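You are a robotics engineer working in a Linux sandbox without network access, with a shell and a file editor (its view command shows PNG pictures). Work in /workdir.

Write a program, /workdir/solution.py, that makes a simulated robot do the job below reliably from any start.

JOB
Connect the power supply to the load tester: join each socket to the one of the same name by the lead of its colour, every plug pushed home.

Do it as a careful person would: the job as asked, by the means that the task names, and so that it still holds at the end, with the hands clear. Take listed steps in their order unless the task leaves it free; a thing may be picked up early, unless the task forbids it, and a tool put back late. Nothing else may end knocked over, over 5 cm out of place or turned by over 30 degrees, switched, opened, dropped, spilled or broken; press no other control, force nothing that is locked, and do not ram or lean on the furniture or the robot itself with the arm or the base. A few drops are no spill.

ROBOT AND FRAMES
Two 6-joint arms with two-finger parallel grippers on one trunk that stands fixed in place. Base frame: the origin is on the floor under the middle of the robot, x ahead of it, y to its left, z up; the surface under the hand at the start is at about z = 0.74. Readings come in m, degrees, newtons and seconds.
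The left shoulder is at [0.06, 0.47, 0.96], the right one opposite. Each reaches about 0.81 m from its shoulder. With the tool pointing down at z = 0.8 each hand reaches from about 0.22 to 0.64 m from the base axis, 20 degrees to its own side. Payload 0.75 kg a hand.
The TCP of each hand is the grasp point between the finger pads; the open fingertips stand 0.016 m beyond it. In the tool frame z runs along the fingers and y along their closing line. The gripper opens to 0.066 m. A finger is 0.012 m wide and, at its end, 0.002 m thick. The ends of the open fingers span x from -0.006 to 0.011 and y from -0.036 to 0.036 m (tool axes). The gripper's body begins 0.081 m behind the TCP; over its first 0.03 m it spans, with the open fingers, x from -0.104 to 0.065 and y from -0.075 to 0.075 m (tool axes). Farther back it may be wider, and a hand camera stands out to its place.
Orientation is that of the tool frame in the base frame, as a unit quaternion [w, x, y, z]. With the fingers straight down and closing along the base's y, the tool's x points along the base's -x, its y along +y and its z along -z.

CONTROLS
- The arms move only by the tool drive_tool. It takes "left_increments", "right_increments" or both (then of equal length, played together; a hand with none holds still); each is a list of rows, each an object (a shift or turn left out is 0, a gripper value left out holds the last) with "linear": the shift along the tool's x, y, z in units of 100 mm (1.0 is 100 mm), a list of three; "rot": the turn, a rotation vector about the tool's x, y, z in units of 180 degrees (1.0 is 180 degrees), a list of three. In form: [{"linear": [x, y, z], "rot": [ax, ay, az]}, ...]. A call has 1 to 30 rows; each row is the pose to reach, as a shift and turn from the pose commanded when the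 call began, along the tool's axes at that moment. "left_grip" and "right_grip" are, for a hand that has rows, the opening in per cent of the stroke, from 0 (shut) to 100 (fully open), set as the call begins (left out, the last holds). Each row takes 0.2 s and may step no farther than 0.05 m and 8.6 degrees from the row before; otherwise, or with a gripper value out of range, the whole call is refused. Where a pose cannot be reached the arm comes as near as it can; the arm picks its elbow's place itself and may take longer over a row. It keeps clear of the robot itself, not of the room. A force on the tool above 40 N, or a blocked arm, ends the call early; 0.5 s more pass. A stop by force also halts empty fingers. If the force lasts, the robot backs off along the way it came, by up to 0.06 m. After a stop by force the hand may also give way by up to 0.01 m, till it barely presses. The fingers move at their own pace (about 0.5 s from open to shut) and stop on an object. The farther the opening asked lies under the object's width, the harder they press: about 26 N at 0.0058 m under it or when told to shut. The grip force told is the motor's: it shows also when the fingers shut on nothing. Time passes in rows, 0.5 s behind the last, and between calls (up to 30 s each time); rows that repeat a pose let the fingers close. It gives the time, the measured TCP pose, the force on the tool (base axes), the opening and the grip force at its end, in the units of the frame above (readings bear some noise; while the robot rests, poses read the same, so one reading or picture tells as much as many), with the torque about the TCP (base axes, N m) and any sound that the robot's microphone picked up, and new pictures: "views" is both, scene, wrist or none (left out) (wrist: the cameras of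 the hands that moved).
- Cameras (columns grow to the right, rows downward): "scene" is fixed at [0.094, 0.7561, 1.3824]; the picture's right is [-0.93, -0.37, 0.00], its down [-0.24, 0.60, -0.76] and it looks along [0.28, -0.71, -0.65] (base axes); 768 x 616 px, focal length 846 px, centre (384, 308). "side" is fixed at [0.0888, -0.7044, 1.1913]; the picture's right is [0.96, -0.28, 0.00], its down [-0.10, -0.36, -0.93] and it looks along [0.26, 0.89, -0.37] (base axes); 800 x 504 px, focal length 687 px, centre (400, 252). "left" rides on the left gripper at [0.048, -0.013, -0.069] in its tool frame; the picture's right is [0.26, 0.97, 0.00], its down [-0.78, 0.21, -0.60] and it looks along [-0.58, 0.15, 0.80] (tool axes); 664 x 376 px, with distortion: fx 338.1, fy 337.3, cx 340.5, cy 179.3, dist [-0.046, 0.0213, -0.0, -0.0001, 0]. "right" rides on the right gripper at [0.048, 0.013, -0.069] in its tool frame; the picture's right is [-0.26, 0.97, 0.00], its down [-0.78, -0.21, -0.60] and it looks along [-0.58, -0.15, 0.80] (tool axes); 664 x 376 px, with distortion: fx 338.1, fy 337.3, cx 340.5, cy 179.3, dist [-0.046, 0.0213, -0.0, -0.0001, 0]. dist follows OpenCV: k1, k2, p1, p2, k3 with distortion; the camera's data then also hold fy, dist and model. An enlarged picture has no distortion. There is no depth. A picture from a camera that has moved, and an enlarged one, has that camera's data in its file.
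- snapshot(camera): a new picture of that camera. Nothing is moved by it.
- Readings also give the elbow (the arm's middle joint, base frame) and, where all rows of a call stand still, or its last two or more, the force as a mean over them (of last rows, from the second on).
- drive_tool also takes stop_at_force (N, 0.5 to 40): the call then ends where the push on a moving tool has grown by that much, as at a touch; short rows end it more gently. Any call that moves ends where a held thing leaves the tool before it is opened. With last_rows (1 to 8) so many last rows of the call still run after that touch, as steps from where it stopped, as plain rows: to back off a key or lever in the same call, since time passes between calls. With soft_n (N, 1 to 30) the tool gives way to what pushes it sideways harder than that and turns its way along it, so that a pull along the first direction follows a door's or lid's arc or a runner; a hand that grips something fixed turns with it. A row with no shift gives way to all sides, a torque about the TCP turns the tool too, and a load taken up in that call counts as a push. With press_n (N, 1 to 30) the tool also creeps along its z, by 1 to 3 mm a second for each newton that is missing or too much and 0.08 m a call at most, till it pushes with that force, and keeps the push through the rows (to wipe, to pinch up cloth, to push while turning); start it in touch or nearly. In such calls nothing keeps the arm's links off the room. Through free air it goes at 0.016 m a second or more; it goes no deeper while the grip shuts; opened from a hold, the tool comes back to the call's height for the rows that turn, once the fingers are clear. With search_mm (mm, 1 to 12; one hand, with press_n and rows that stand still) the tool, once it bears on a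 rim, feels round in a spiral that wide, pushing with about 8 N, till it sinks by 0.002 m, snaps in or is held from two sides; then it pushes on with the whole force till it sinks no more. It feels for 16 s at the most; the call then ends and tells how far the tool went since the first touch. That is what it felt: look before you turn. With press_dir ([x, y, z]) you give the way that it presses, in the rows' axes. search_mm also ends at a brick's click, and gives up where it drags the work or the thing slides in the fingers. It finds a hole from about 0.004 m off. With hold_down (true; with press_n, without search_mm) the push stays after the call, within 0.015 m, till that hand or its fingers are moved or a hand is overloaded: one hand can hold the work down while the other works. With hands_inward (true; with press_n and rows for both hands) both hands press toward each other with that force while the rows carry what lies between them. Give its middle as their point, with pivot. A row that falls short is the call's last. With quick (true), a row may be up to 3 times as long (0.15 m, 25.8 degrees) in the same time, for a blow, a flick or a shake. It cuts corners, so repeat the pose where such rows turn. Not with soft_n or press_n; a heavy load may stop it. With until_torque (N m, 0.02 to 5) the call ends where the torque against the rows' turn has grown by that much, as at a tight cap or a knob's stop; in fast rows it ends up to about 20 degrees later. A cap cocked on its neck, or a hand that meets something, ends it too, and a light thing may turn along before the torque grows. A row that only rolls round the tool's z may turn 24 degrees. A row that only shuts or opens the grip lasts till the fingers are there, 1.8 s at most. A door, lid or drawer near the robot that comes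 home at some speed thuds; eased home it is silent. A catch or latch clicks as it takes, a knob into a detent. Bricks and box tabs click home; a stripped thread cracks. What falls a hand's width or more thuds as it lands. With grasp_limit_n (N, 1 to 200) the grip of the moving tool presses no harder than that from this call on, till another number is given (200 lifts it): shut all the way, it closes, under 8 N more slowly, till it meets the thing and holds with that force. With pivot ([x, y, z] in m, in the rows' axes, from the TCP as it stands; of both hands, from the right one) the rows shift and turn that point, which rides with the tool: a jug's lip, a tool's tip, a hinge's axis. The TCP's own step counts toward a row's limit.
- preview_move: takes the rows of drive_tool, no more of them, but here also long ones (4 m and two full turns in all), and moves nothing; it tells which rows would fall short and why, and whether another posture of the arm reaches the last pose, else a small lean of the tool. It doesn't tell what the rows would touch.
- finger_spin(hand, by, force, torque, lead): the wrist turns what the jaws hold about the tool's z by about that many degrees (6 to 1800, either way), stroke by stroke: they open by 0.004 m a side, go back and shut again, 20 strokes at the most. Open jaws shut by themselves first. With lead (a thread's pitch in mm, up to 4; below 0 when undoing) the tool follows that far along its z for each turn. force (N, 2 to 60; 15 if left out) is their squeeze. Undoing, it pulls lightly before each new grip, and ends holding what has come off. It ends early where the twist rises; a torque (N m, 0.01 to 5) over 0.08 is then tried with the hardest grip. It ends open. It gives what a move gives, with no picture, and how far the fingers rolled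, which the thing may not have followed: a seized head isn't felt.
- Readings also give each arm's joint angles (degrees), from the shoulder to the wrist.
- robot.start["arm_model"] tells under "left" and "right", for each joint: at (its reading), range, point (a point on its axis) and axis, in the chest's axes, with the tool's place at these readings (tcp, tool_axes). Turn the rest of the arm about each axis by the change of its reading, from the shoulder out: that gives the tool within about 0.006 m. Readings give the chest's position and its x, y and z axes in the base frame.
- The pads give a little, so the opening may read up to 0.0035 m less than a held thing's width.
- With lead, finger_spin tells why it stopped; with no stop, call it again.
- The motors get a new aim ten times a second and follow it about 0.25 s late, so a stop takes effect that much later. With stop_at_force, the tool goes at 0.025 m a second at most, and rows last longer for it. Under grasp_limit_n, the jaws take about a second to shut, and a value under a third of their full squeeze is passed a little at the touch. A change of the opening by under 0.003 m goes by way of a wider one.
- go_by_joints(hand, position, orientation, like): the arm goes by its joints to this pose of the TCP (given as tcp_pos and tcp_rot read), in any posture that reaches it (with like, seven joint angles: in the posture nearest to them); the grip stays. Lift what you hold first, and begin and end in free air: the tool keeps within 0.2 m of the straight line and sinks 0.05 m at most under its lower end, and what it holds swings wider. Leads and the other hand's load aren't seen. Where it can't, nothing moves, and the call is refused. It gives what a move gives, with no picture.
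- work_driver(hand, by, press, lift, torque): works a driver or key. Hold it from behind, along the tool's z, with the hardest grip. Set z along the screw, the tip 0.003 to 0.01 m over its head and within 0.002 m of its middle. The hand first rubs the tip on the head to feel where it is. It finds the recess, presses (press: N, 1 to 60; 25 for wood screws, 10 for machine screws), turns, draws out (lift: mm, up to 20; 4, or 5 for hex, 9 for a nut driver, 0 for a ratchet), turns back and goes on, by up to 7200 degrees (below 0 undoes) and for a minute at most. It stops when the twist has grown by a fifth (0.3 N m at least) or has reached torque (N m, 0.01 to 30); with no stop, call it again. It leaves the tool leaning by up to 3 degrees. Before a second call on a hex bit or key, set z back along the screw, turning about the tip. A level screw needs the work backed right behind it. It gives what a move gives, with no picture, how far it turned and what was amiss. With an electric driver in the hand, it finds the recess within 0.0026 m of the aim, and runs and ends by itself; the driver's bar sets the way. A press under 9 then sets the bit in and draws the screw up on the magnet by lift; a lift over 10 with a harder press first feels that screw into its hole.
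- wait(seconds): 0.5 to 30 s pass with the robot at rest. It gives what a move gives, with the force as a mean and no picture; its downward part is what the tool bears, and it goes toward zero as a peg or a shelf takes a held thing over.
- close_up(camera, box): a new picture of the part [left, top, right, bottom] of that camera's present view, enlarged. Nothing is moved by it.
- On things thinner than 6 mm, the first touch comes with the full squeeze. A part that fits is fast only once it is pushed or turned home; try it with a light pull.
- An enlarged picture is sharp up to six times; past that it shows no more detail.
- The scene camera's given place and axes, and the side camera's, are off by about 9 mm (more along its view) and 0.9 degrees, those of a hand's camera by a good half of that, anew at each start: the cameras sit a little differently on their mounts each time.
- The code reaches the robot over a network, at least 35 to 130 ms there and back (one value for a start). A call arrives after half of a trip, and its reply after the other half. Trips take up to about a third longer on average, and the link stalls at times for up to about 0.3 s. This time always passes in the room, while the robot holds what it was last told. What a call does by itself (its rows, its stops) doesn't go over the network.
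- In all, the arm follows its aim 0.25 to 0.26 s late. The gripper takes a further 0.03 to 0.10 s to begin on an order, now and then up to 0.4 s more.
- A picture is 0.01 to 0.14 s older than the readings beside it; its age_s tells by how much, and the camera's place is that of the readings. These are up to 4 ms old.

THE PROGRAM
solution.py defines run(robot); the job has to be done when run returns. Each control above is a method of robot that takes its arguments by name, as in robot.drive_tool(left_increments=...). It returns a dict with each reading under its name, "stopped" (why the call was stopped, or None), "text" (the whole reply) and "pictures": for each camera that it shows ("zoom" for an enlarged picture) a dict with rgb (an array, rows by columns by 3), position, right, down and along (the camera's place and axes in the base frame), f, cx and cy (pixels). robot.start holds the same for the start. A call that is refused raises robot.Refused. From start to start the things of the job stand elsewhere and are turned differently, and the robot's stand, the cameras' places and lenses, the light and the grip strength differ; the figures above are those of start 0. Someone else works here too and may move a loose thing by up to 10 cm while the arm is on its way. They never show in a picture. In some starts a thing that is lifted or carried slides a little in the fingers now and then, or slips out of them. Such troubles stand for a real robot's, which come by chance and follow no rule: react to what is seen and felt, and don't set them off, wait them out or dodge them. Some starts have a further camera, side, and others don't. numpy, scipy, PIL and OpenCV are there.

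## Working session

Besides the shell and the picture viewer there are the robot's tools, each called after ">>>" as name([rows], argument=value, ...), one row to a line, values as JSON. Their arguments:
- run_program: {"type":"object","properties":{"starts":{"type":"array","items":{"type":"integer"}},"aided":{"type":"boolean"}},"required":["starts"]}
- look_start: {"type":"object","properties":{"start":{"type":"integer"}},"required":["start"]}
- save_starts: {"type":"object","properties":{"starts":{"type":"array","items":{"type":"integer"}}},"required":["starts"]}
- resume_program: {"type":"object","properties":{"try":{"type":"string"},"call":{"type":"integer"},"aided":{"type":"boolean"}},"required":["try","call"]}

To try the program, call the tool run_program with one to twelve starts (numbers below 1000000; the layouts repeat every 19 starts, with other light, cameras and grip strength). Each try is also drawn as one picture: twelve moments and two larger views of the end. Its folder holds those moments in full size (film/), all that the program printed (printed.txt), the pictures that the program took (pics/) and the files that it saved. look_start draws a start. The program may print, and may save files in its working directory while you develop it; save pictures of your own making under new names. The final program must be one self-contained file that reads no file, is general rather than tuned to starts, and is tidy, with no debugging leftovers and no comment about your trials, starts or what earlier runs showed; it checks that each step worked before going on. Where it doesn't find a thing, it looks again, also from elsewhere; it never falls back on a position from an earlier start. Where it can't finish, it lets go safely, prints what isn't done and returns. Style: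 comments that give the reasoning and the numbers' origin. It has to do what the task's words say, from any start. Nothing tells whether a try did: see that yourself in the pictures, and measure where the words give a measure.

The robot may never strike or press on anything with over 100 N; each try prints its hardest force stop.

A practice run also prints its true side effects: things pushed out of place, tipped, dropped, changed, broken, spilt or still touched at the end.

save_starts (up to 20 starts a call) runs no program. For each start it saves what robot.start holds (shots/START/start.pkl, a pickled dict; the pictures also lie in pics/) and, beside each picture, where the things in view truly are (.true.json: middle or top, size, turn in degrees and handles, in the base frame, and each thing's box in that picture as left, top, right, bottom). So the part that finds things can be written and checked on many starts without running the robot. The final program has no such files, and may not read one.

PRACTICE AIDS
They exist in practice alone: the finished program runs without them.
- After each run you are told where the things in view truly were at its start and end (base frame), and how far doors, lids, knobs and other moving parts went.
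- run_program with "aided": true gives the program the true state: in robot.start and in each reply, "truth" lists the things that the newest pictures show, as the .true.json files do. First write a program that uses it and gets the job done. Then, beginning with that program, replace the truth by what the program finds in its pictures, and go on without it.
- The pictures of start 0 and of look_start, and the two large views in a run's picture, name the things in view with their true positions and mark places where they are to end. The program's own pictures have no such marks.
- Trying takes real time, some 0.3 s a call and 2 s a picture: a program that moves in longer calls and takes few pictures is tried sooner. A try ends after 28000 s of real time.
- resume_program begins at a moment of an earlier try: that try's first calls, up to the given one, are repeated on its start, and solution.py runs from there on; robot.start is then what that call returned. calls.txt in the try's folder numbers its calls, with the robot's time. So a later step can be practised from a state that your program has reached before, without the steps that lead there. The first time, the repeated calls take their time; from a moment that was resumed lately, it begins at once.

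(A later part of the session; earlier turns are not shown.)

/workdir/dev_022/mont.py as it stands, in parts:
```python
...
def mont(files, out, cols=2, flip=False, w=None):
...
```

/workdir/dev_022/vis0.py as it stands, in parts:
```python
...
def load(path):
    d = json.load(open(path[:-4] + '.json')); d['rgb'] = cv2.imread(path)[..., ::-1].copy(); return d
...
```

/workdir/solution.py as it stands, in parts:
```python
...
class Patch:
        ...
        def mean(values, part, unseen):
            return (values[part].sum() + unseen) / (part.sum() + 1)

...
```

```bash
cd /workdir; ls runs/022_start41 runs/022_start41/film; ls runs/022_start41/pics | wc -l; ls runs/022_start41/pics | grep png | sed -n '95,135p' | tr '\n' ' '; sed -n 1,5p runs/022_start41/calls.txt | cut -c1-250; sed -n 175,200p runs/022_start41/calls.txt | cut -c1-200
```

```text
runs/022_start41:
calls.txt
film
film.png
pics
printed.txt
solution.py

runs/022_start41/film:
00_0s.png
01_39s.png
02_103s.png
03_185s.png
04_298s.png
05_453s.png
06_604s.png
07_853s.png
08_1171s.png
09_1564s.png
10_1737s.png
11_1993s.png
930
140_left.png 140_right.png 142_left.png 142_right.png 144_left.png 144_right.png 145_left.png 145_right.png 146_left.png 146_right.png 149_left.png 150_left.png 150_right.png 151_left.png 151_right.png 153_left.png 153_right.png 155_left.png 155_right.png 156_left.png 156_right.png 158_left.png 159_left.png 159_right.png 161_left.png 161_right.png 163_left.png 163_right.png 164_left.png 164_right.png 165_left.png 165_right.png 167_left.png 168_left.png 168_right.png 170_left.png 170_right.png 172_left.png 172_right.png 173_left.png 173_right.png 1 0.9 s go_by_joints
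2 1.7 s go_by_joints
3 2.8 s drive_tool
4 6.3 s drive_tool
5 9.2 s drive_tool
175 737.7 s drive_tool
176 747.1 s drive_tool
177 747.2 s snapshot
178 764.8 s drive_tool
179 766.7 s drive_tool
180 768.2 s drive_tool
181 773.8 s drive_tool
182 775.6 s drive_tool
183 777.9 s drive_tool
184 789.9 s drive_tool
185 790.0 s snapshot
186 809.2 s drive_tool
187 810.4 s drive_tool
188 811.8 s drive_tool
189 817.1 s drive_tool
190 819.0 s drive_tool
191 821.2 s drive_tool
192 832.4 s drive_tool
193 832.5 s snapshot
194 852.9 s drive_tool
195 854.3 s drive_tool
196 855.7 s drive_tool
197 861.0 s drive_tool
198 862.8 s drive_tool
199 865.1 s drive_tool
200 877.5 s drive_tool
```

View /workdir/runs/022_start41/film.png

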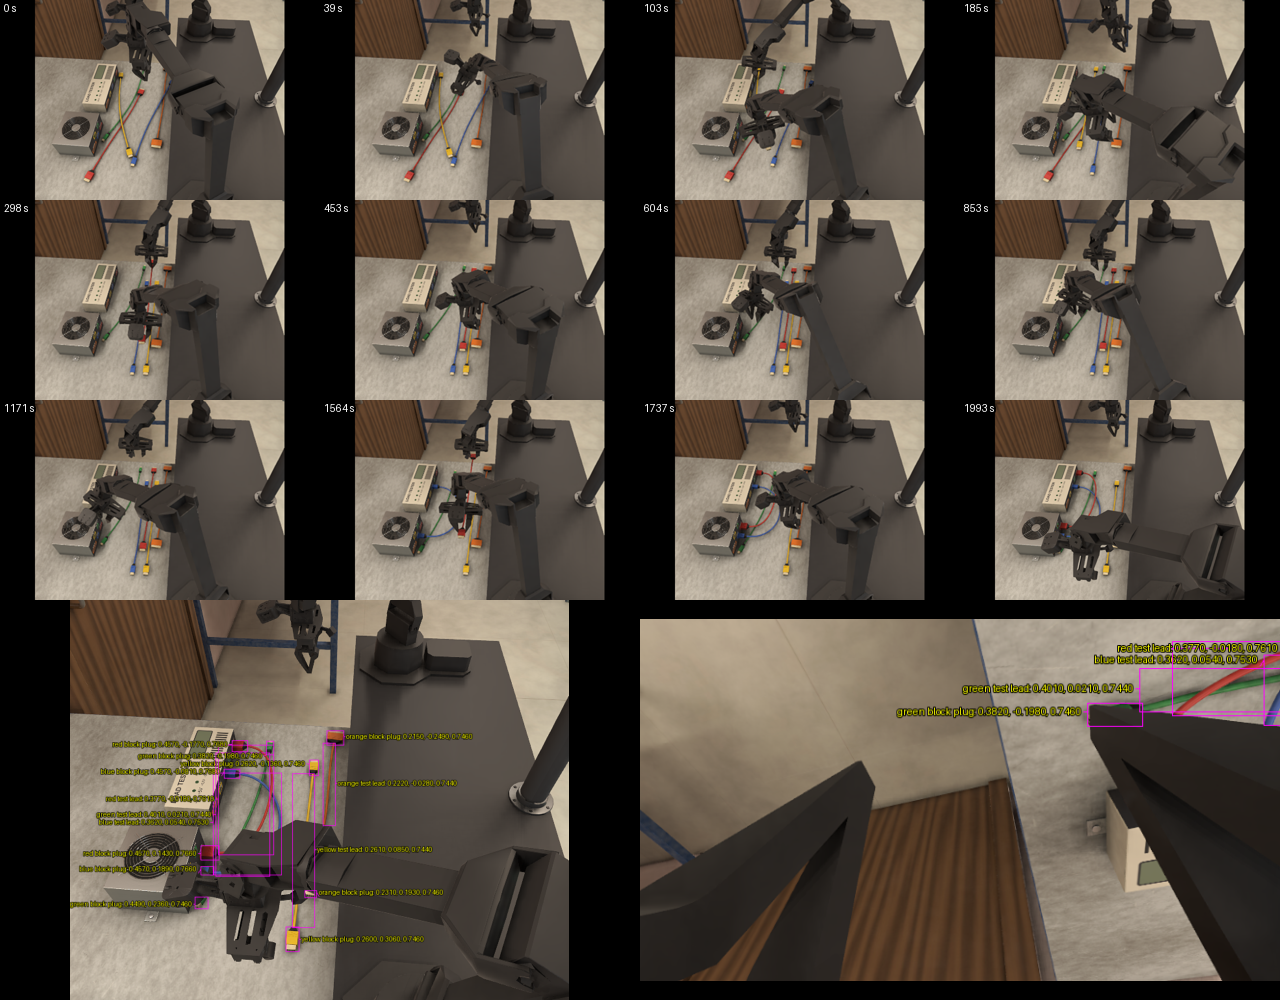

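```bash
cd /workdir && cat dev/mont.py | head -20; python3 - <<'EOF'
import cv2, numpy as np, glob, os
d='runs/022_start41/pics/'
fs=sorted(glob.glob(d+'*.png'), key=lambda f:(int(os.path.basename(f).split('_')[0]), f))
print(' '.join(os.path.basename(f)[:-4].replace('_left','L').replace('_right','R') for f in fs[:130]))
names=['155_left','155_right','156_left','156_right','149_left','150_left','151_left','153_left']
ims=[cv2.putText(cv2.imread(d+n+'.png'),n,(5,20),0,0.6,(0,255,255),2) for n in names]
cv2.imwrite('v/m.jpg', np.vstack([np.hstack(ims[k:k+2]) for k in range(0,8,2)]))
EOF
```

```text
import sys, cv2, numpy as np, glob
def mont(files, out, cols=2, flip=False, w=None):
    ims=[]
    for f in files:
        im=cv2.imread(f) if isinstance(f,str) else f
        if flip: im=np.ascontiguousarray(im[::-1,::-1])
        if w: im=cv2.resize(im,(w,int(im.shape[0]*w/im.shape[1])),interpolation=cv2.INTER_AREA)
        if isinstance(f,str): cv2.putText(im,f.split('/')[-1][:-4],(5,15),0,0.5,(255,0,255),1)
        ims.append(im)
    H=max(i.shape[0] for i in ims); W=max(i.shape[1] for i in ims)
    rows=(len(ims)+cols-1)//cols
    M=np.zeros((rows*H,cols*W,3),np.uint8)
    for k,i in enumerate(ims): M[k//cols*H:k//cols*H+i.shape[0],k%cols*W:k%cols*W+i.shape[1]]=i
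    cv2.imwrite(out,M)
if __name__=='__main__':
    d=sys.argv[1]; cols=int(sys.argv[2]); flip='f' in sys.argv[3]
    w=''.join(c for c in sys.argv[3] if c.isdigit())
    fs=[]
    for a in sys.argv[4:]: fs+=sorted(glob.glob(f'{d}/pics/{a}*.png'))
    mont(fs,'v/m.jpg',cols,flip,int(w) if w else None)
000L 000R 000_scene 000_side 003L 003R 004L 004R 006L 006R 007L 007R 009L 009R 010L 010R 013L 013R 014L 014R 017L 017R 020L 023R 024L 024R 026L 026R 027L 027R 028L 028R 030L 030R 047L 047R 049L 049R 050L 050R 051L 051R 053L 053R 068L 068R 069L 069R 071L 071R 072L 072R 074L 074R 089L 089R 091L 091R 092L 092R 095L 096L 096R 098L 098R 115L 115R 116L 116R 118L 118R 120L 121L 121R 123L 123R 125L 125R 126L 126R 127L 127R 130L 131L 131R 132L 132R 134L 134R 136L 136R 137L 137R 139L 140L 140R 142L 142R 144L 144R 145L 145R 146L 146R 149L 150L 150R 151L 151R 153L 153R 155L 155R 156L 156R 158L 159L 159R 161L 161R 163L 163R 164L 164R 165L 165R 167L 168L 168R 170L
```

View /workdir/v/m.jpg

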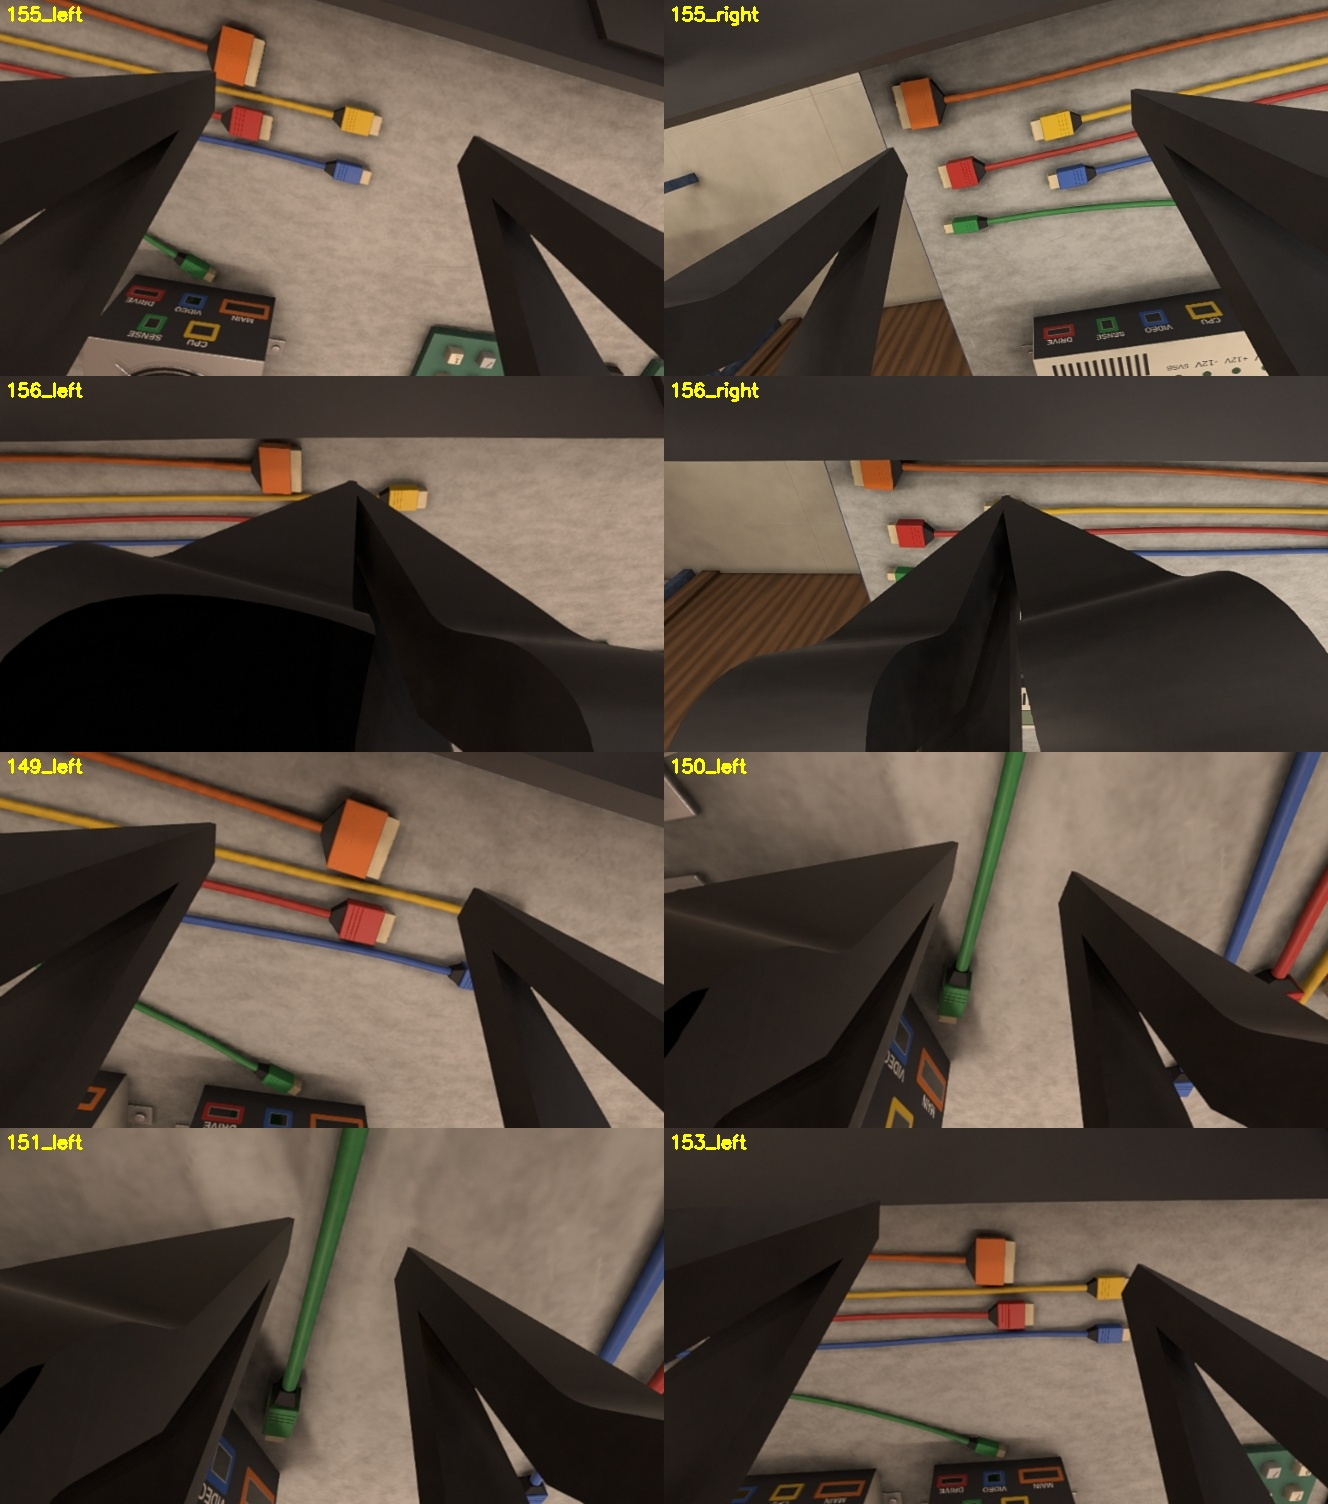

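```bash
cd /workdir && python3 dev/mont.py runs/022_start41 2 n 150_right 151_right 131_left 131_right 132_left 132_right 024_left 024_right; cat runs/022_start41/pics/150_right.json | head -c 900
```

```text
{"position": [0.3583, -0.1527, 0.8448], "right": [0.9349, -0.3462, 0.0786], "down": [-0.247, -0.4755, 0.8443], "along": [-0.2549, -0.8087, -0.53], "f": 338.1, "cx": 340.5, "cy": 179.3, "fy": 337.3, "dist": [-0.046, 0.0213, -0.0, -0.0001, 0], "model": "radial", "age_s": 0.117}
```

View /workdir/v/m.jpg

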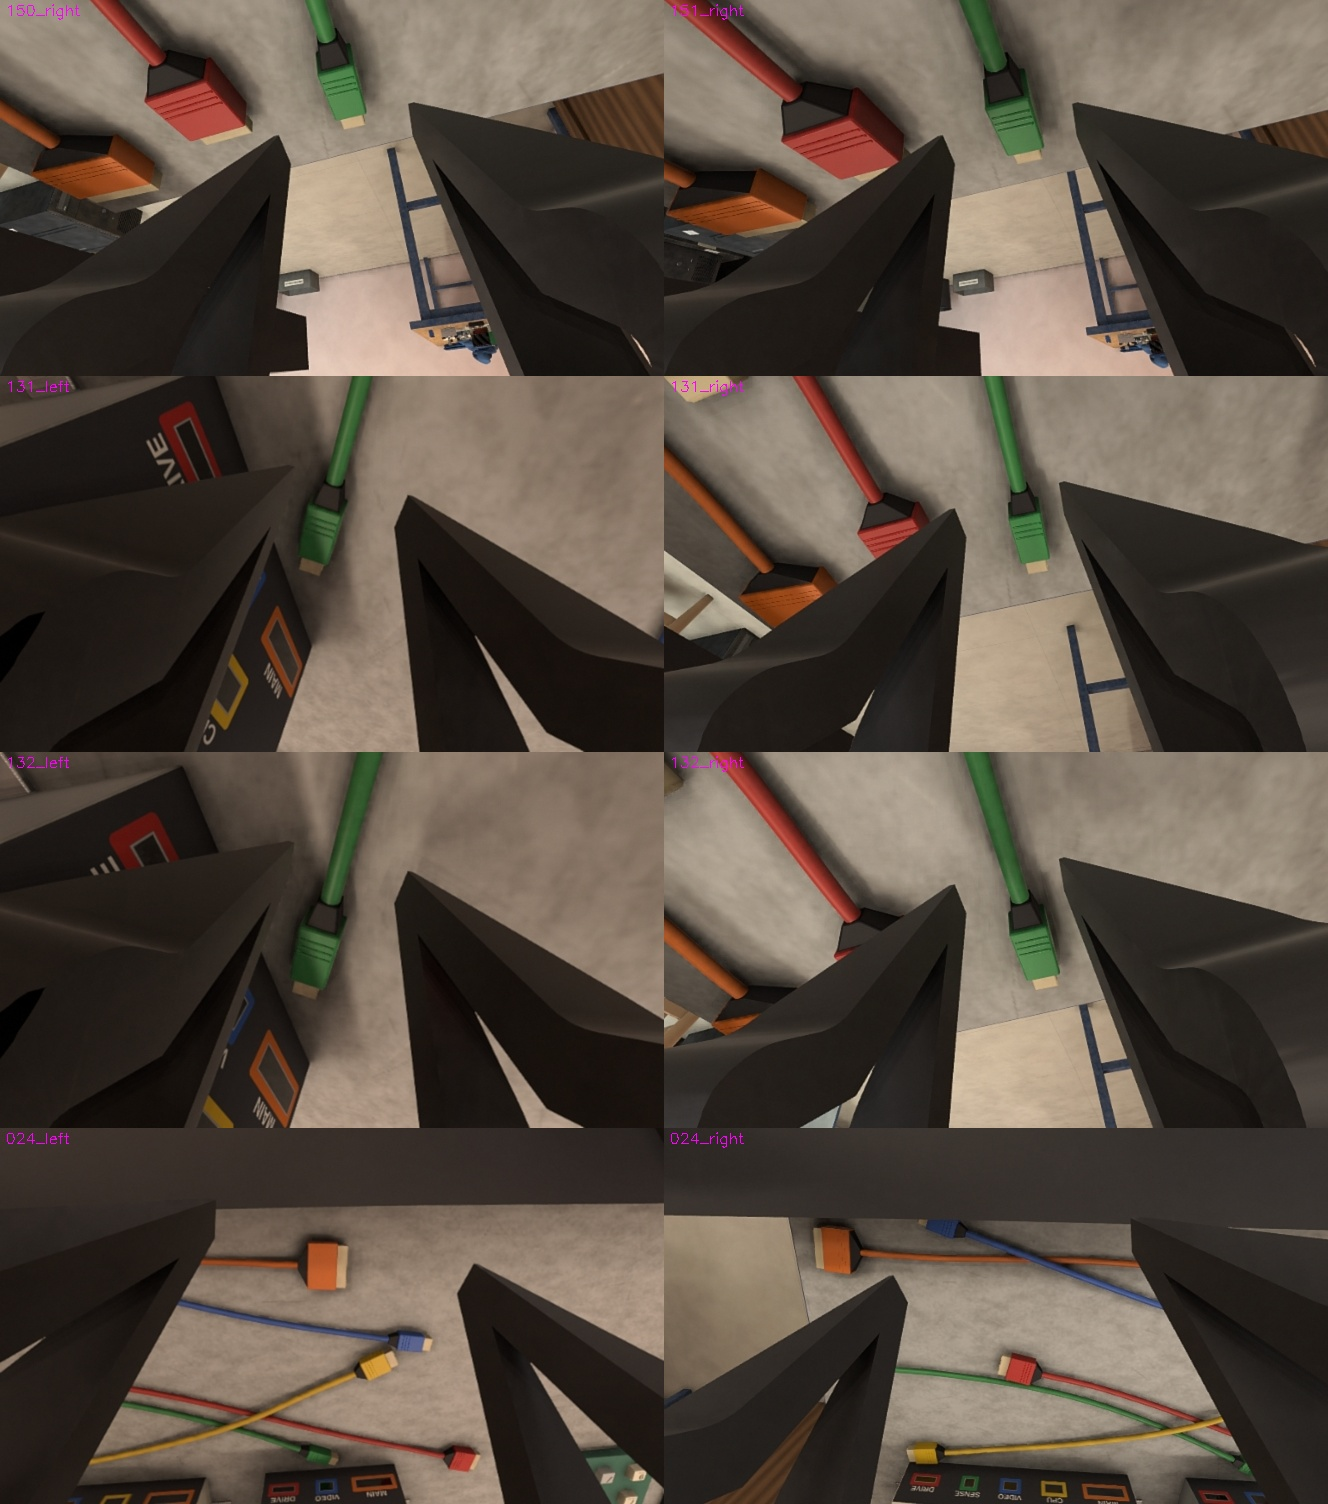

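```bash
cd /workdir && export OMP_NUM_THREADS=1 && python3 - <<'EOF'
import cv2, numpy as np
G={}; exec(open('solution.py').read(), G)
for n,(x,y) in (('151_left',(330,110)),('150_left',(990-664,110)),('131_left',(348,55)),('131_left',(322,160)),('149_left',(200,290)),('149_left',(278,326)),('150_right',(340,90)),('150_right',(320,20))):
    im=cv2.imread(f'runs/022_start41/pics/{n}.png')[...,::-1]
    p=np.float32(im[y-12:y+13,x-12:x+13]); hsv=cv2.cvtColor(p/255,cv2.COLOR_RGB2HSV)
    m=(p[...,1]>p[...,0]+10)&(p[...,1]>p[...,2]+10)
    print(n, m.sum(), np.percentile(hsv[m],[10,50,90],axis=0).round(2).T.tolist(), 'score', G['colour_scores'](p)[m][:,4].mean().round(2), 'table', im[60:90,400:440].reshape(-1,3).mean(0).round())
EOF
cat dev/t29.py | head -30; ls shots | wc -l; ls shots | tr '\n' ' '
```

```text
151_left 499 [[99.0, 106.67, 113.88], [0.4, 0.46, 0.51], [0.28, 0.36, 0.41]] score 0.2 table [137. 118. 102.]
150_left 396 [[99.13, 107.37, 114.12], [0.4, 0.46, 0.5], [0.31, 0.43, 0.48]] score 0.22 table [167. 146. 128.]
131_left 461 [[101.33, 108.24, 114.67], [0.41, 0.48, 0.51], [0.28, 0.38, 0.44]] score 0.27 table [152. 134. 117.]
131_left 619 [[104.21, 108.39, 114.0], [0.4, 0.45, 0.55], [0.22, 0.31, 0.4]] score 0.21 table [152. 134. 117.]
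149_left 192 [[93.0, 108.13, 111.89], [0.39, 0.46, 0.51], [0.2, 0.38, 0.42]] score 0.14 table [129. 110.  94.]
149_left 506 [[109.83, 115.71, 118.38], [0.47, 0.52, 0.55], [0.17, 0.25, 0.39]] score 0.85 table [129. 110.  94.]
150_right 625 [[113.57, 115.71, 118.95], [0.41, 0.43, 0.51], [0.42, 0.53, 0.54]] score 0.96 table [162. 149. 133.]
150_right 498 [[107.03, 114.64, 117.16], [0.4, 0.47, 0.5], [0.31, 0.44, 0.52]] score 0.73 table [162. 149. 133.]
"""t29.py run:cp ... : survey and plan from a checkpoint"""
import sys; A=sys.argv[1:]; sys.argv=['x']; exec(open('/workdir/dev/rp.py').read())
for a in A:
    run,k=a.split(':'); job,R=load(run,int(k)); LOG.truncate(0); LOG.seek(0)
    def stop(holds): raise Over
    job.hands.take=stop; t=time.time()
    try: job.step()
    except Over: pass
    print(a,round(time.time()-t),'pluggers',''.join(job.planner.plugger(c,1).hand[0] for c in COLOURS),'pile',''.join(l.colour[0] for l in job.pile))
    print(*[l.replace('array','') for l in LOG.getvalue().split('\n') if l[:4] in('PLAN','TAKE')],sep='\n')
19
0 1 10 11 12 13 14 15 16 17 18 2 3 4 5 6 7 8 9 
```

>>> save_starts(starts=[1000,1001,1002,1003,1004,1005,1006,1007,1008,1009,1010,1011,1012,1013,1014,1015,1016,1017,1018,41])

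```text
shots/1000: start.pkl, pics/000_scene.true.json, pics/000_right.true.json, pics/000_left.true.json, pics/000_side.true.json
shots/1001: start.pkl, pics/000_scene.true.json, pics/000_right.true.json, pics/000_left.true.json, pics/000_side.true.json
shots/1002: start.pkl, pics/000_scene.true.json, pics/000_right.true.json, pics/000_left.true.json, pics/000_side.true.json
shots/1003: start.pkl, pics/000_scene.true.json, pics/000_right.true.json, pics/000_left.true.json, pics/000_side.true.json
shots/1004: start.pkl, pics/000_scene.true.json, pics/000_right.true.json, pics/000_left.true.json, pics/000_side.true.json
shots/1005: start.pkl, pics/000_scene.true.json, pics/000_right.true.json, pics/000_left.true.json, pics/000_side.true.json
shots/1006: start.pkl, pics/000_scene.true.json, pics/000_right.true.json, pics/000_left.true.json, pics/000_side.true.json
shots/1007: start.pkl, pics/000_scene.true.json, pics/000_right.true.json, pics/000_left.true.json, pics/000_side.true.json
shots/1008: start.pkl, pics/000_scene.true.json, pics/000_right.true.json, pics/000_left.true.json, pics/000_side.true.json
shots/1009: start.pkl, pics/000_scene.true.json, pics/000_right.true.json, pics/000_left.true.json, pics/000_side.true.json
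shots/1010: start.pkl, pics/000_scene.true.json, pics/000_right.true.json, pics/000_left.true.json, pics/000_side.true.json
shots/1011: start.pkl, pics/000_scene.true.json, pics/000_right.true.json, pics/000_left.true.json, pics/000_side.true.json
shots/1012: start.pkl, pics/000_scene.true.json, pics/000_right.true.json, pics/000_left.true.json, pics/000_side.true.json
shots/1013: start.pkl, pics/000_scene.true.json, pics/000_right.true.json, pics/000_left.true.json, pics/000_side.true.json
shots/1014: start.pkl, pics/000_scene.true.json, pics/000_right.true.json, pics/000_left.true.json, pics/000_side.true.json
shots/1015: start.pkl, pics/000_scene.true.json, pics/000_right.true.json, pics/000_left.true.json, pics/000_side.true.json
shots/1016: start.pkl, pics/000_scene.true.json, pics/000_right.true.json, pics/000_left.true.json, pics/000_side.true.json
shots/1017: start.pkl, pics/000_scene.true.json, pics/000_right.true.json, pics/000_left.true.json, pics/000_side.true.json
shots/1018: start.pkl, pics/000_scene.true.json, pics/000_right.true.json, pics/000_left.true.json, pics/000_side.true.json
shots/41: start.pkl, pics/000_scene.true.json, pics/000_right.true.json, pics/000_left.true.json, pics/000_side.true.json
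```

>>> save_starts(starts=[1019,1020,1021,1022,1023,1024,1025,1026,1027,1028,1029,1030,1031,1032,1033,1034,1035,1036,1037,45])

```text
shots/1019: start.pkl, pics/000_scene.true.json, pics/000_right.true.json, pics/000_left.true.json, pics/000_side.true.json
shots/1020: start.pkl, pics/000_scene.true.json, pics/000_right.true.json, pics/000_left.true.json, pics/000_side.true.json
shots/1021: start.pkl, pics/000_scene.true.json, pics/000_right.true.json, pics/000_left.true.json, pics/000_side.true.json
shots/1022: start.pkl, pics/000_scene.true.json, pics/000_right.true.json, pics/000_left.true.json, pics/000_side.true.json
shots/1023: start.pkl, pics/000_scene.true.json, pics/000_right.true.json, pics/000_left.true.json, pics/000_side.true.json
shots/1024: start.pkl, pics/000_scene.true.json, pics/000_right.true.json, pics/000_left.true.json, pics/000_side.true.json
shots/1025: start.pkl, pics/000_scene.true.json, pics/000_right.true.json, pics/000_left.true.json, pics/000_side.true.json
shots/1026: start.pkl, pics/000_scene.true.json, pics/000_right.true.json, pics/000_left.true.json, pics/000_side.true.json
shots/1027: start.pkl, pics/000_scene.true.json, pics/000_right.true.json, pics/000_left.true.json, pics/000_side.true.json
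shots/1028: start.pkl, pics/000_scene.true.json, pics/000_right.true.json, pics/000_left.true.json, pics/000_side.true.json
shots/1029: start.pkl, pics/000_scene.true.json, pics/000_right.true.json, pics/000_left.true.json, pics/000_side.true.json
shots/1030: start.pkl, pics/000_scene.true.json, pics/000_right.true.json, pics/000_left.true.json, pics/000_side.true.json
shots/1031: start.pkl, pics/000_scene.true.json, pics/000_right.true.json, pics/000_left.true.json, pics/000_side.true.json
shots/1032: start.pkl, pics/000_scene.true.json, pics/000_right.true.json, pics/000_left.true.json, pics/000_side.true.json
shots/1033: start.pkl, pics/000_scene.true.json, pics/000_right.true.json, pics/000_left.true.json, pics/000_side.true.json
shots/1034: start.pkl, pics/000_scene.true.json, pics/000_right.true.json, pics/000_left.true.json, pics/000_side.true.json
shots/1035: start.pkl, pics/000_scene.true.json, pics/000_right.true.json, pics/000_left.true.json, pics/000_side.true.json
shots/1036: start.pkl, pics/000_scene.true.json, pics/000_right.true.json, pics/000_left.true.json, pics/000_side.true.json
shots/1037: start.pkl, pics/000_scene.true.json, pics/000_right.true.json, pics/000_left.true.json, pics/000_side.true.json
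shots/45: start.pkl, pics/000_scene.true.json, pics/000_right.true.json, pics/000_left.true.json, pics/000_side.true.json
```

>>> save_starts(starts=[1038,1039,1040,1041,1042,1043,1044,1045,1046,1047,1048,1049,1050,1051,1052,1053,1054,1055,1056,51])

```text
shots/1038: start.pkl, pics/000_scene.true.json, pics/000_right.true.json, pics/000_left.true.json, pics/000_side.true.json
shots/1039: start.pkl, pics/000_scene.true.json, pics/000_right.true.json, pics/000_left.true.json, pics/000_side.true.json
shots/1040: start.pkl, pics/000_scene.true.json, pics/000_right.true.json, pics/000_left.true.json, pics/000_side.true.json
shots/1041: start.pkl, pics/000_scene.true.json, pics/000_right.true.json, pics/000_left.true.json, pics/000_side.true.json
shots/1042: start.pkl, pics/000_scene.true.json, pics/000_right.true.json, pics/000_left.true.json, pics/000_side.true.json
shots/1043: start.pkl, pics/000_scene.true.json, pics/000_right.true.json, pics/000_left.true.json, pics/000_side.true.json
shots/1044: start.pkl, pics/000_scene.true.json, pics/000_right.true.json, pics/000_left.true.json, pics/000_side.true.json
shots/1045: start.pkl, pics/000_scene.true.json, pics/000_right.true.json, pics/000_left.true.json, pics/000_side.true.json
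shots/1046: start.pkl, pics/000_scene.true.json, pics/000_right.true.json, pics/000_left.true.json, pics/000_side.true.json
shots/1047: start.pkl, pics/000_scene.true.json, pics/000_right.true.json, pics/000_left.true.json, pics/000_side.true.json
shots/1048: start.pkl, pics/000_scene.true.json, pics/000_right.true.json, pics/000_left.true.json, pics/000_side.true.json
shots/1049: start.pkl, pics/000_scene.true.json, pics/000_right.true.json, pics/000_left.true.json, pics/000_side.true.json
shots/1050: start.pkl, pics/000_scene.true.json, pics/000_right.true.json, pics/000_left.true.json, pics/000_side.true.json
shots/1051: start.pkl, pics/000_scene.true.json, pics/000_right.true.json, pics/000_left.true.json, pics/000_side.true.json
shots/1052: start.pkl, pics/000_scene.true.json, pics/000_right.true.json, pics/000_left.true.json, pics/000_side.true.json
shots/1053: start.pkl, pics/000_scene.true.json, pics/000_right.true.json, pics/000_left.true.json, pics/000_side.true.json
shots/1054: start.pkl, pics/000_scene.true.json, pics/000_right.true.json, pics/000_left.true.json, pics/000_side.true.json
shots/1055: start.pkl, pics/000_scene.true.json, pics/000_right.true.json, pics/000_left.true.json, pics/000_side.true.json
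shots/1056: start.pkl, pics/000_scene.true.json, pics/000_right.true.json, pics/000_left.true.json, pics/000_side.true.json
shots/51: start.pkl, pics/000_scene.true.json, pics/000_right.true.json, pics/000_left.true.json, pics/000_side.true.json
```

```bash
cd /workdir; ls shots/41 shots/41/pics; head -c 900 shots/41/pics/*left.true.json; python3 - <<'EOF'
import sys, glob; sys.path.insert(0,'dev')
from mont import mont
import cv2
ids=[41,45,51]+list(range(1000,1057))
ims=[cv2.putText(cv2.resize(cv2.imread(glob.glob(f'shots/{s}/pics/*left.png')[0]),(221,125),interpolation=cv2.INTER_AREA),str(s),(3,12),0,0.4,(255,0,255),1) for s in ids]
mont(ims,'v/m.jpg',6)
EOF
```

```text
shots/41:
pics
start.pkl

shots/41/pics:
000_left.json
000_left.png
000_left.true.json
000_right.json
000_right.png
000_right.true.json
000_scene.json
000_scene.png
000_scene.true.json
000_side.json
000_side.png
000_side.true.json
{"time_s": 0.0, "things": [{"name": "orange test lead", "centre": [0.222, -0.028, 0.744], "corners": [[0.217, -0.228, 0.746], [0.217, -0.228, 0.746], [0.23, 0.172, 0.746], [0.23, 0.172, 0.746]], "top_z": 0.746, "box": [397, -21, 412, -16]}, {"name": "orange block plug", "centre": [0.231, 0.193, 0.746], "size": [0.042, 0.013, 0.044], "yaw": -3.0, "tilt": 90, "foot_top_z": [0.74, 0.753], "box": [410, -21, 460, 15]}, {"name": "orange block plug", "centre": [0.215, -0.249, 0.746], "size": [0.042, 0.013, 0.044], "yaw": 175.0, "tilt": 90, "foot_top_z": [0.74, 0.753]}, {"name": "blue test lead", "centre": [0.258, 0.063, 0.746], "corners": [[0.197, -0.128, 0.749], [0.197, -0.128, 0.749], [0.307, 0.256, 0.746], [0.307, 0.256, 0.746]], "top_z": 0.749, "box": [278, -21, 461, 77]}, {"name": "blue block plug", "centre": [0.31, 0.277, 0.746], "size": [0.017, 0.013, 0.044], "yaw": -9.0, "tilt":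 90, "fo
```

View /workdir/v/m.jpg

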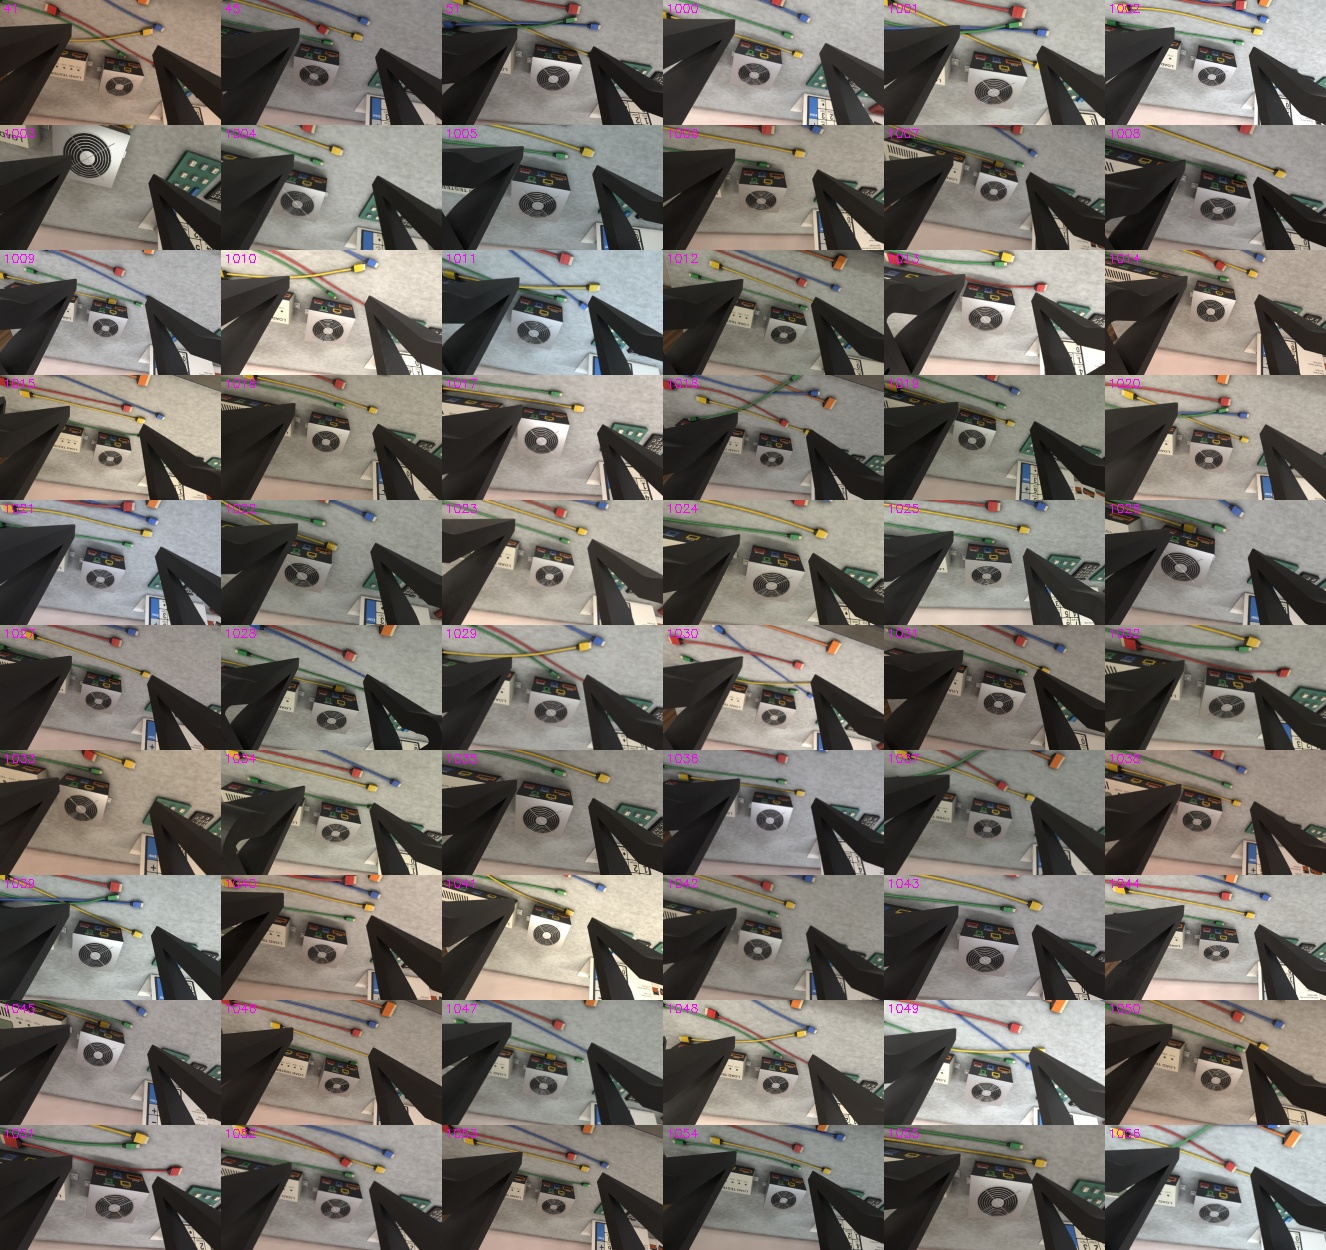

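```bash
cd /workdir && export OMP_NUM_THREADS=1 && cat > dev/t36.py <<'EOF'
import cv2, numpy as np, glob, json, os, collections
np.set_printoptions(precision=2, suppress=True, linewidth=200)
C=('orange','blue','red','yellow','green'); H0={'red':1,'orange':24,'yellow':49,'green':132,'blue':220}
def white(im):
    p=np.float32(im[::4,::4]).reshape(-1,3); hi=p.max(1); lo=p.min(1)
    ok=(hi<250)&(hi>70)&(lo>0.62*hi)
    return np.median(p[ok]/p[ok].mean(1,keepdims=True),0), np.median(p[ok].mean(1)), ok.mean()
def fing(im):
    p=np.float32(im[::4,::4]).reshape(-1,3); hi=p.max(1); lo=p.min(1)
    ok=(hi<70)&(hi>20)&(lo>0.6*hi)
    m=p[ok].mean(0); return m/m.mean()
rows=collections.defaultdict(list); W=[]
for d in glob.glob('shots/*'):
    for cam in ('left','right'):
        im=cv2.imread(f'{d}/pics/000_{cam}.png')[...,::-1]; w,lev,share=white(im); f=fing(im); W.append((*w,lev,share,*f))
        for t in json.load(open(f'{d}/pics/000_{cam}.true.json'))['things']:
            if 'block plug' in t['name'] and 'box' in t:
                c=t['name'].split()[0]; l,u,r,b=t['box']
                if l<0 or u<0 or r>663 or b>375: continue
                p=np.float32(im[u:b,l:r]); out=[]
                hsv=cv2.cvtColor(p/w/255,cv2.COLOR_RGB2HSV); off=(hsv[...,0]-H0[c]+180)%360-180
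                m=(hsv[...,1]>0.3)&(hsv[...,2]>0.15)&(abs(off)<{'green':45,'blue':35}.get(c,15))
                m=cv2.erode(np.uint8(m),np.ones((3,3),np.uint8))>0
                if m.sum()<60: continue
                for g in (1,w,f):
                    hsv=cv2.cvtColor(np.float32(p/g/255),cv2.COLOR_RGB2HSV); out+=[np.median(((hsv[...,0]-H0[c]+180)%360-180)[m])+H0[c],np.median(hsv[...,1][m])]
                rows[c].append(out+[np.median(hsv[...,2][m])])
W=np.array(W); print('white r g b level share, fingers', np.percentile(W,[0,5,50,95,100],axis=0),sep='\n')
for c in C:
    print(c,len(rows[c]),'raw h s | table h s | fingers h s | v'); print(np.percentile(rows[c],[0,3,50,97,100],axis=0))
for d in ('runs/022_start41','runs/022_start45'):
  for cam in ('left','right'):
    fs=sorted(glob.glob(f'{d}/pics/*_{cam}.png'))[:60:5]
    print(d,cam); print(np.array([white(cv2.imread(x)[...,::-1])[0] for x in fs]).T[[0,2]]); print(np.array([white(cv2.imread(x)[...,::-1])[1] for x in fs]).round())
EOF
python3 dev/t36.py
```

```text
white r g b level share, fingers
[[  0.94   0.99   0.85  99.     0.48   0.96   0.97   0.84]
 [  0.99   1.     0.88 128.65   0.53   1.01   0.98   0.87]
 [  1.05   1.01   0.94 149.83   0.59   1.07   1.     0.93]
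 [  1.11   1.02   1.   189.12   0.65   1.15   1.02   0.99]
 [  1.14   1.03   1.05 215.     0.66   1.19   1.03   1.03]]
orange 14 raw h s | table h s | fingers h s | v
[[21.47  0.68 22.26  0.7  23.38  0.69  0.45]
 [21.57  0.7  22.33  0.7  23.38  0.69  0.5 ]
 [23.17  0.75 23.05  0.74 24.62  0.73  0.76]
 [25.82  0.8  24.88  0.76 26.29  0.75  0.94]
 [26.3   0.8  24.92  0.76 26.31  0.75  0.96]]
blue 79 raw h s | table h s | fingers h s | v
[[220.24   0.44 222.14   0.52 220.69   0.54   0.45]
 [220.59   0.49 222.24   0.54 221.22   0.55   0.48]
 [222.27   0.57 223.22   0.61 222.24   0.63   0.7 ]
 [224.57   0.64 223.96   0.66 223.34   0.67   0.93]
 [226.36   0.65 224.39   0.67 223.41   0.68   0.95]]
red 108 raw h s | table h s | fingers h s | v
[[-1.46  0.55 -1.84  0.52 -1.97  0.49  0.42]
 [ 0.1   0.57 -0.42  0.55 -1.37  0.53  0.5 ]
 [ 3.09  0.68  1.27  0.66  1.34  0.65  0.64]
 [ 4.89  0.75  2.35  0.71  2.49  0.7   0.83]
 [ 5.31  0.78  2.59  0.73  2.64  0.71  0.95]]
yellow 151 raw h s | table h s | fingers h s | v
[[38.57  0.56 44.2   0.6  46.1   0.57  0.36]
 [41.45  0.62 44.69  0.61 46.79  0.59  0.39]
 [45.    0.75 46.35  0.72 48.83  0.71  0.75]
 [49.77  0.83 49.28  0.81 52.46  0.8   0.94]
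 [59.67  0.84 62.75  0.82 64.28  0.81  1.  ]]
green 161 raw h s | table h s | fingers h s | v
[[109.64   0.39 130.26   0.39 132.9    0.41   0.25]
 [118.66   0.4  131.19   0.42 133.25   0.44   0.29]
 [127.38   0.51 134.39   0.54 135.72   0.56   0.49]
 [136.29   0.57 137.39   0.58 140.64   0.59   0.68]
 [144.16   0.6  138.21   0.59 141.86   0.62   0.74]]
runs/022_start41 left
[[1.14 1.16 1.18 1.14 1.14 1.14 1.14 1.15 1.14 1.14 1.14 1.15]
 [0.86 0.86 0.84 0.86 0.86 0.86 0.87 0.86 0.86 0.86 0.86 0.86]]
[138. 148. 122. 130. 129. 126. 133. 121. 140. 136. 132. 120.]
runs/022_start41 right
[[1.11 1.11 1.11 1.09 1.11 1.1  1.09 1.1  1.1  1.1  1.1  1.1 ]
 [0.88 0.88 0.89 0.9  0.89 0.89 0.9  0.89 0.89 0.89 0.89 0.89]]
[121. 151. 173. 138. 122. 140. 140. 141. 141. 132. 134. 137.]
runs/022_start45 left
[[1.03 1.05 1.08 1.03 1.03 1.03 1.03 1.02 1.04 1.03 1.02 1.04]
 [0.98 0.96 0.92 0.98 0.98 0.98 0.98 0.98 0.96 0.98 0.98 0.96]]
[131. 142. 135. 128. 127. 132. 129. 113. 116. 146. 130. 125.]
runs/022_start45 right
[[1.04 1.05 1.03 1.03 1.03 1.03 1.03 1.03 1.03 1.03 1.03 1.02]
 [0.96 0.94 0.97 0.97 0.97 0.97 0.97 0.97 0.97 0.97 0.97 0.98]]
[138. 149. 131. 138. 133. 116. 140. 129. 138. 139. 144. 119.]
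```

View /workdir/runs/022_start51/film.png

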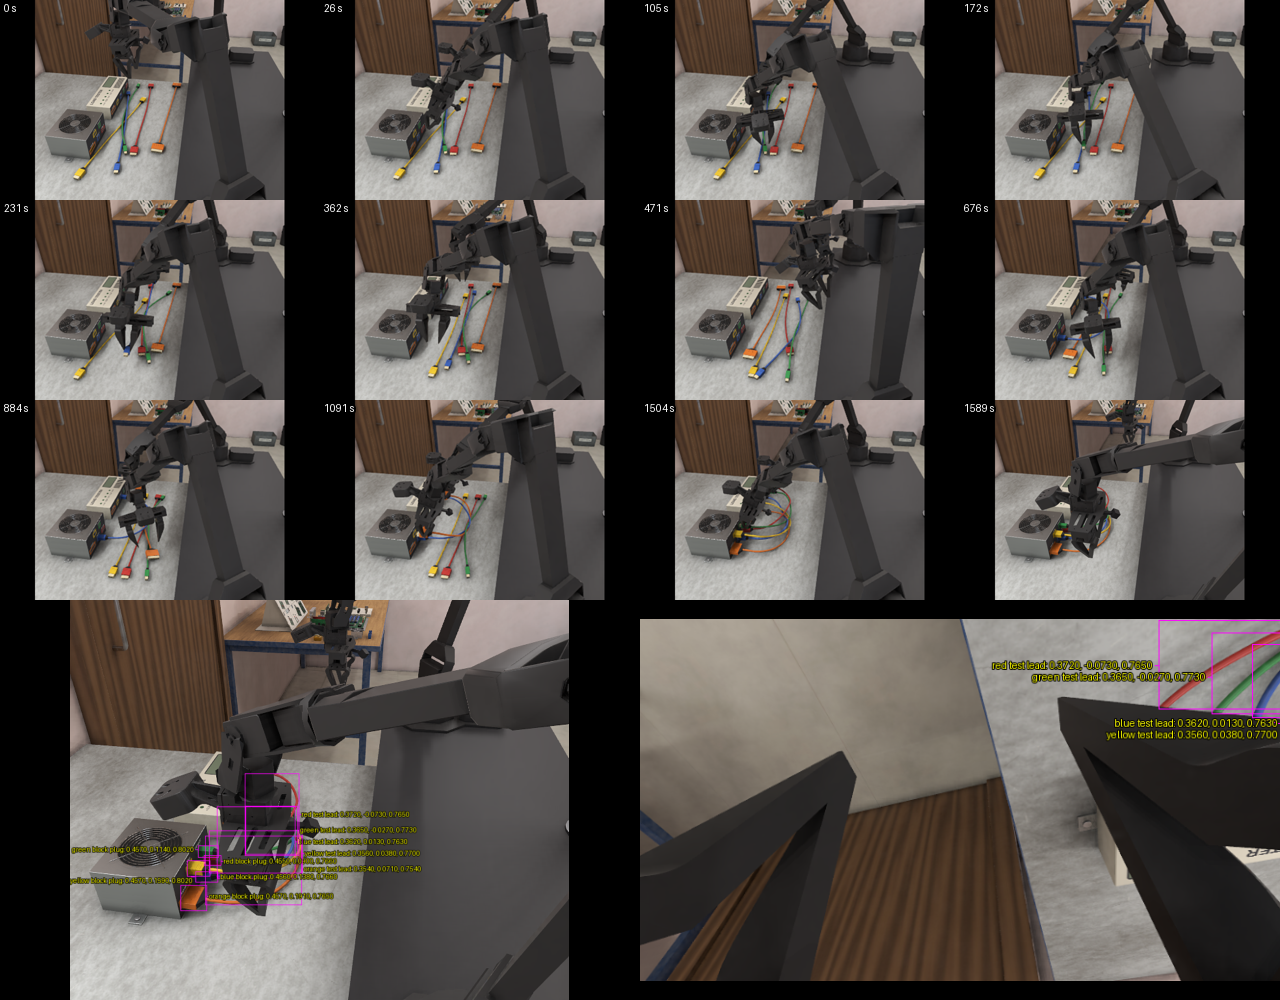

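```bash
cd /workdir && ls runs/022_start51/pics | grep png | sed 's/_left.png/L/; s/_right.png/R/' | tr '\n' ' ' | sed -E 's/([0-9]+)L \1R/\1B/g'
```

```text
000B 000_scene.png 000_side.png 003B 004B 006B 007B 009B 010B 013B 016B 018B 021L 024R 025B 027B 028B 029B 031B 051B 053B 054B 055B 057B 072B 073B 074B 076B 078B 092B 094B 095B 098B 099B 114B 115B 116B 118B 120B 133B 134B 135B 138B 139B 155B 156B 157B 158B 160B 173B 175B 176B 178L 179B 181B 195B 197B 198B 199B 200B 213B 214B 215B 216B 218B 226L 227L 239R 240R 251B 252B 253B 254B 256B 272B 273B 274B 275B 277B 291B 292B 293B 294B 296B 313B 314B 315B 316B 318B 334B 335B 336B 337B 339B 342B 343B 344B 345B 346B 361B 362B 363B 364B 365B 380B 381B 382B 383B 384B 398B 399B 400B 401B 402B 412L 413L 428R 429R 440B 441B 442B 443B 445B 446B 447B 459L 460L 470R 471R 484B 485B 486B 487B 488B 494B 495B 496B 497B 499B 514B 515B 516B 517B 518B 535B 536B 537B 538B 539B 551L 552L 564R 565R 576B 577B 578B 579B 580B 581B 582B 594L 595L 606R 607R 619B 620B 622R 623R 636B 637B 638B 639B 
```

```bash
cd /workdir && python3 dev/mont.py runs/022_start51 3 f442 484_left 485_left 485_right 494_left 535_left 536_left 552_left 576_left 579_left 580_left 595_left 619_left 620_left 619_right 622_right 636_left 637_left 637_right
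```

```text
(no output)
```

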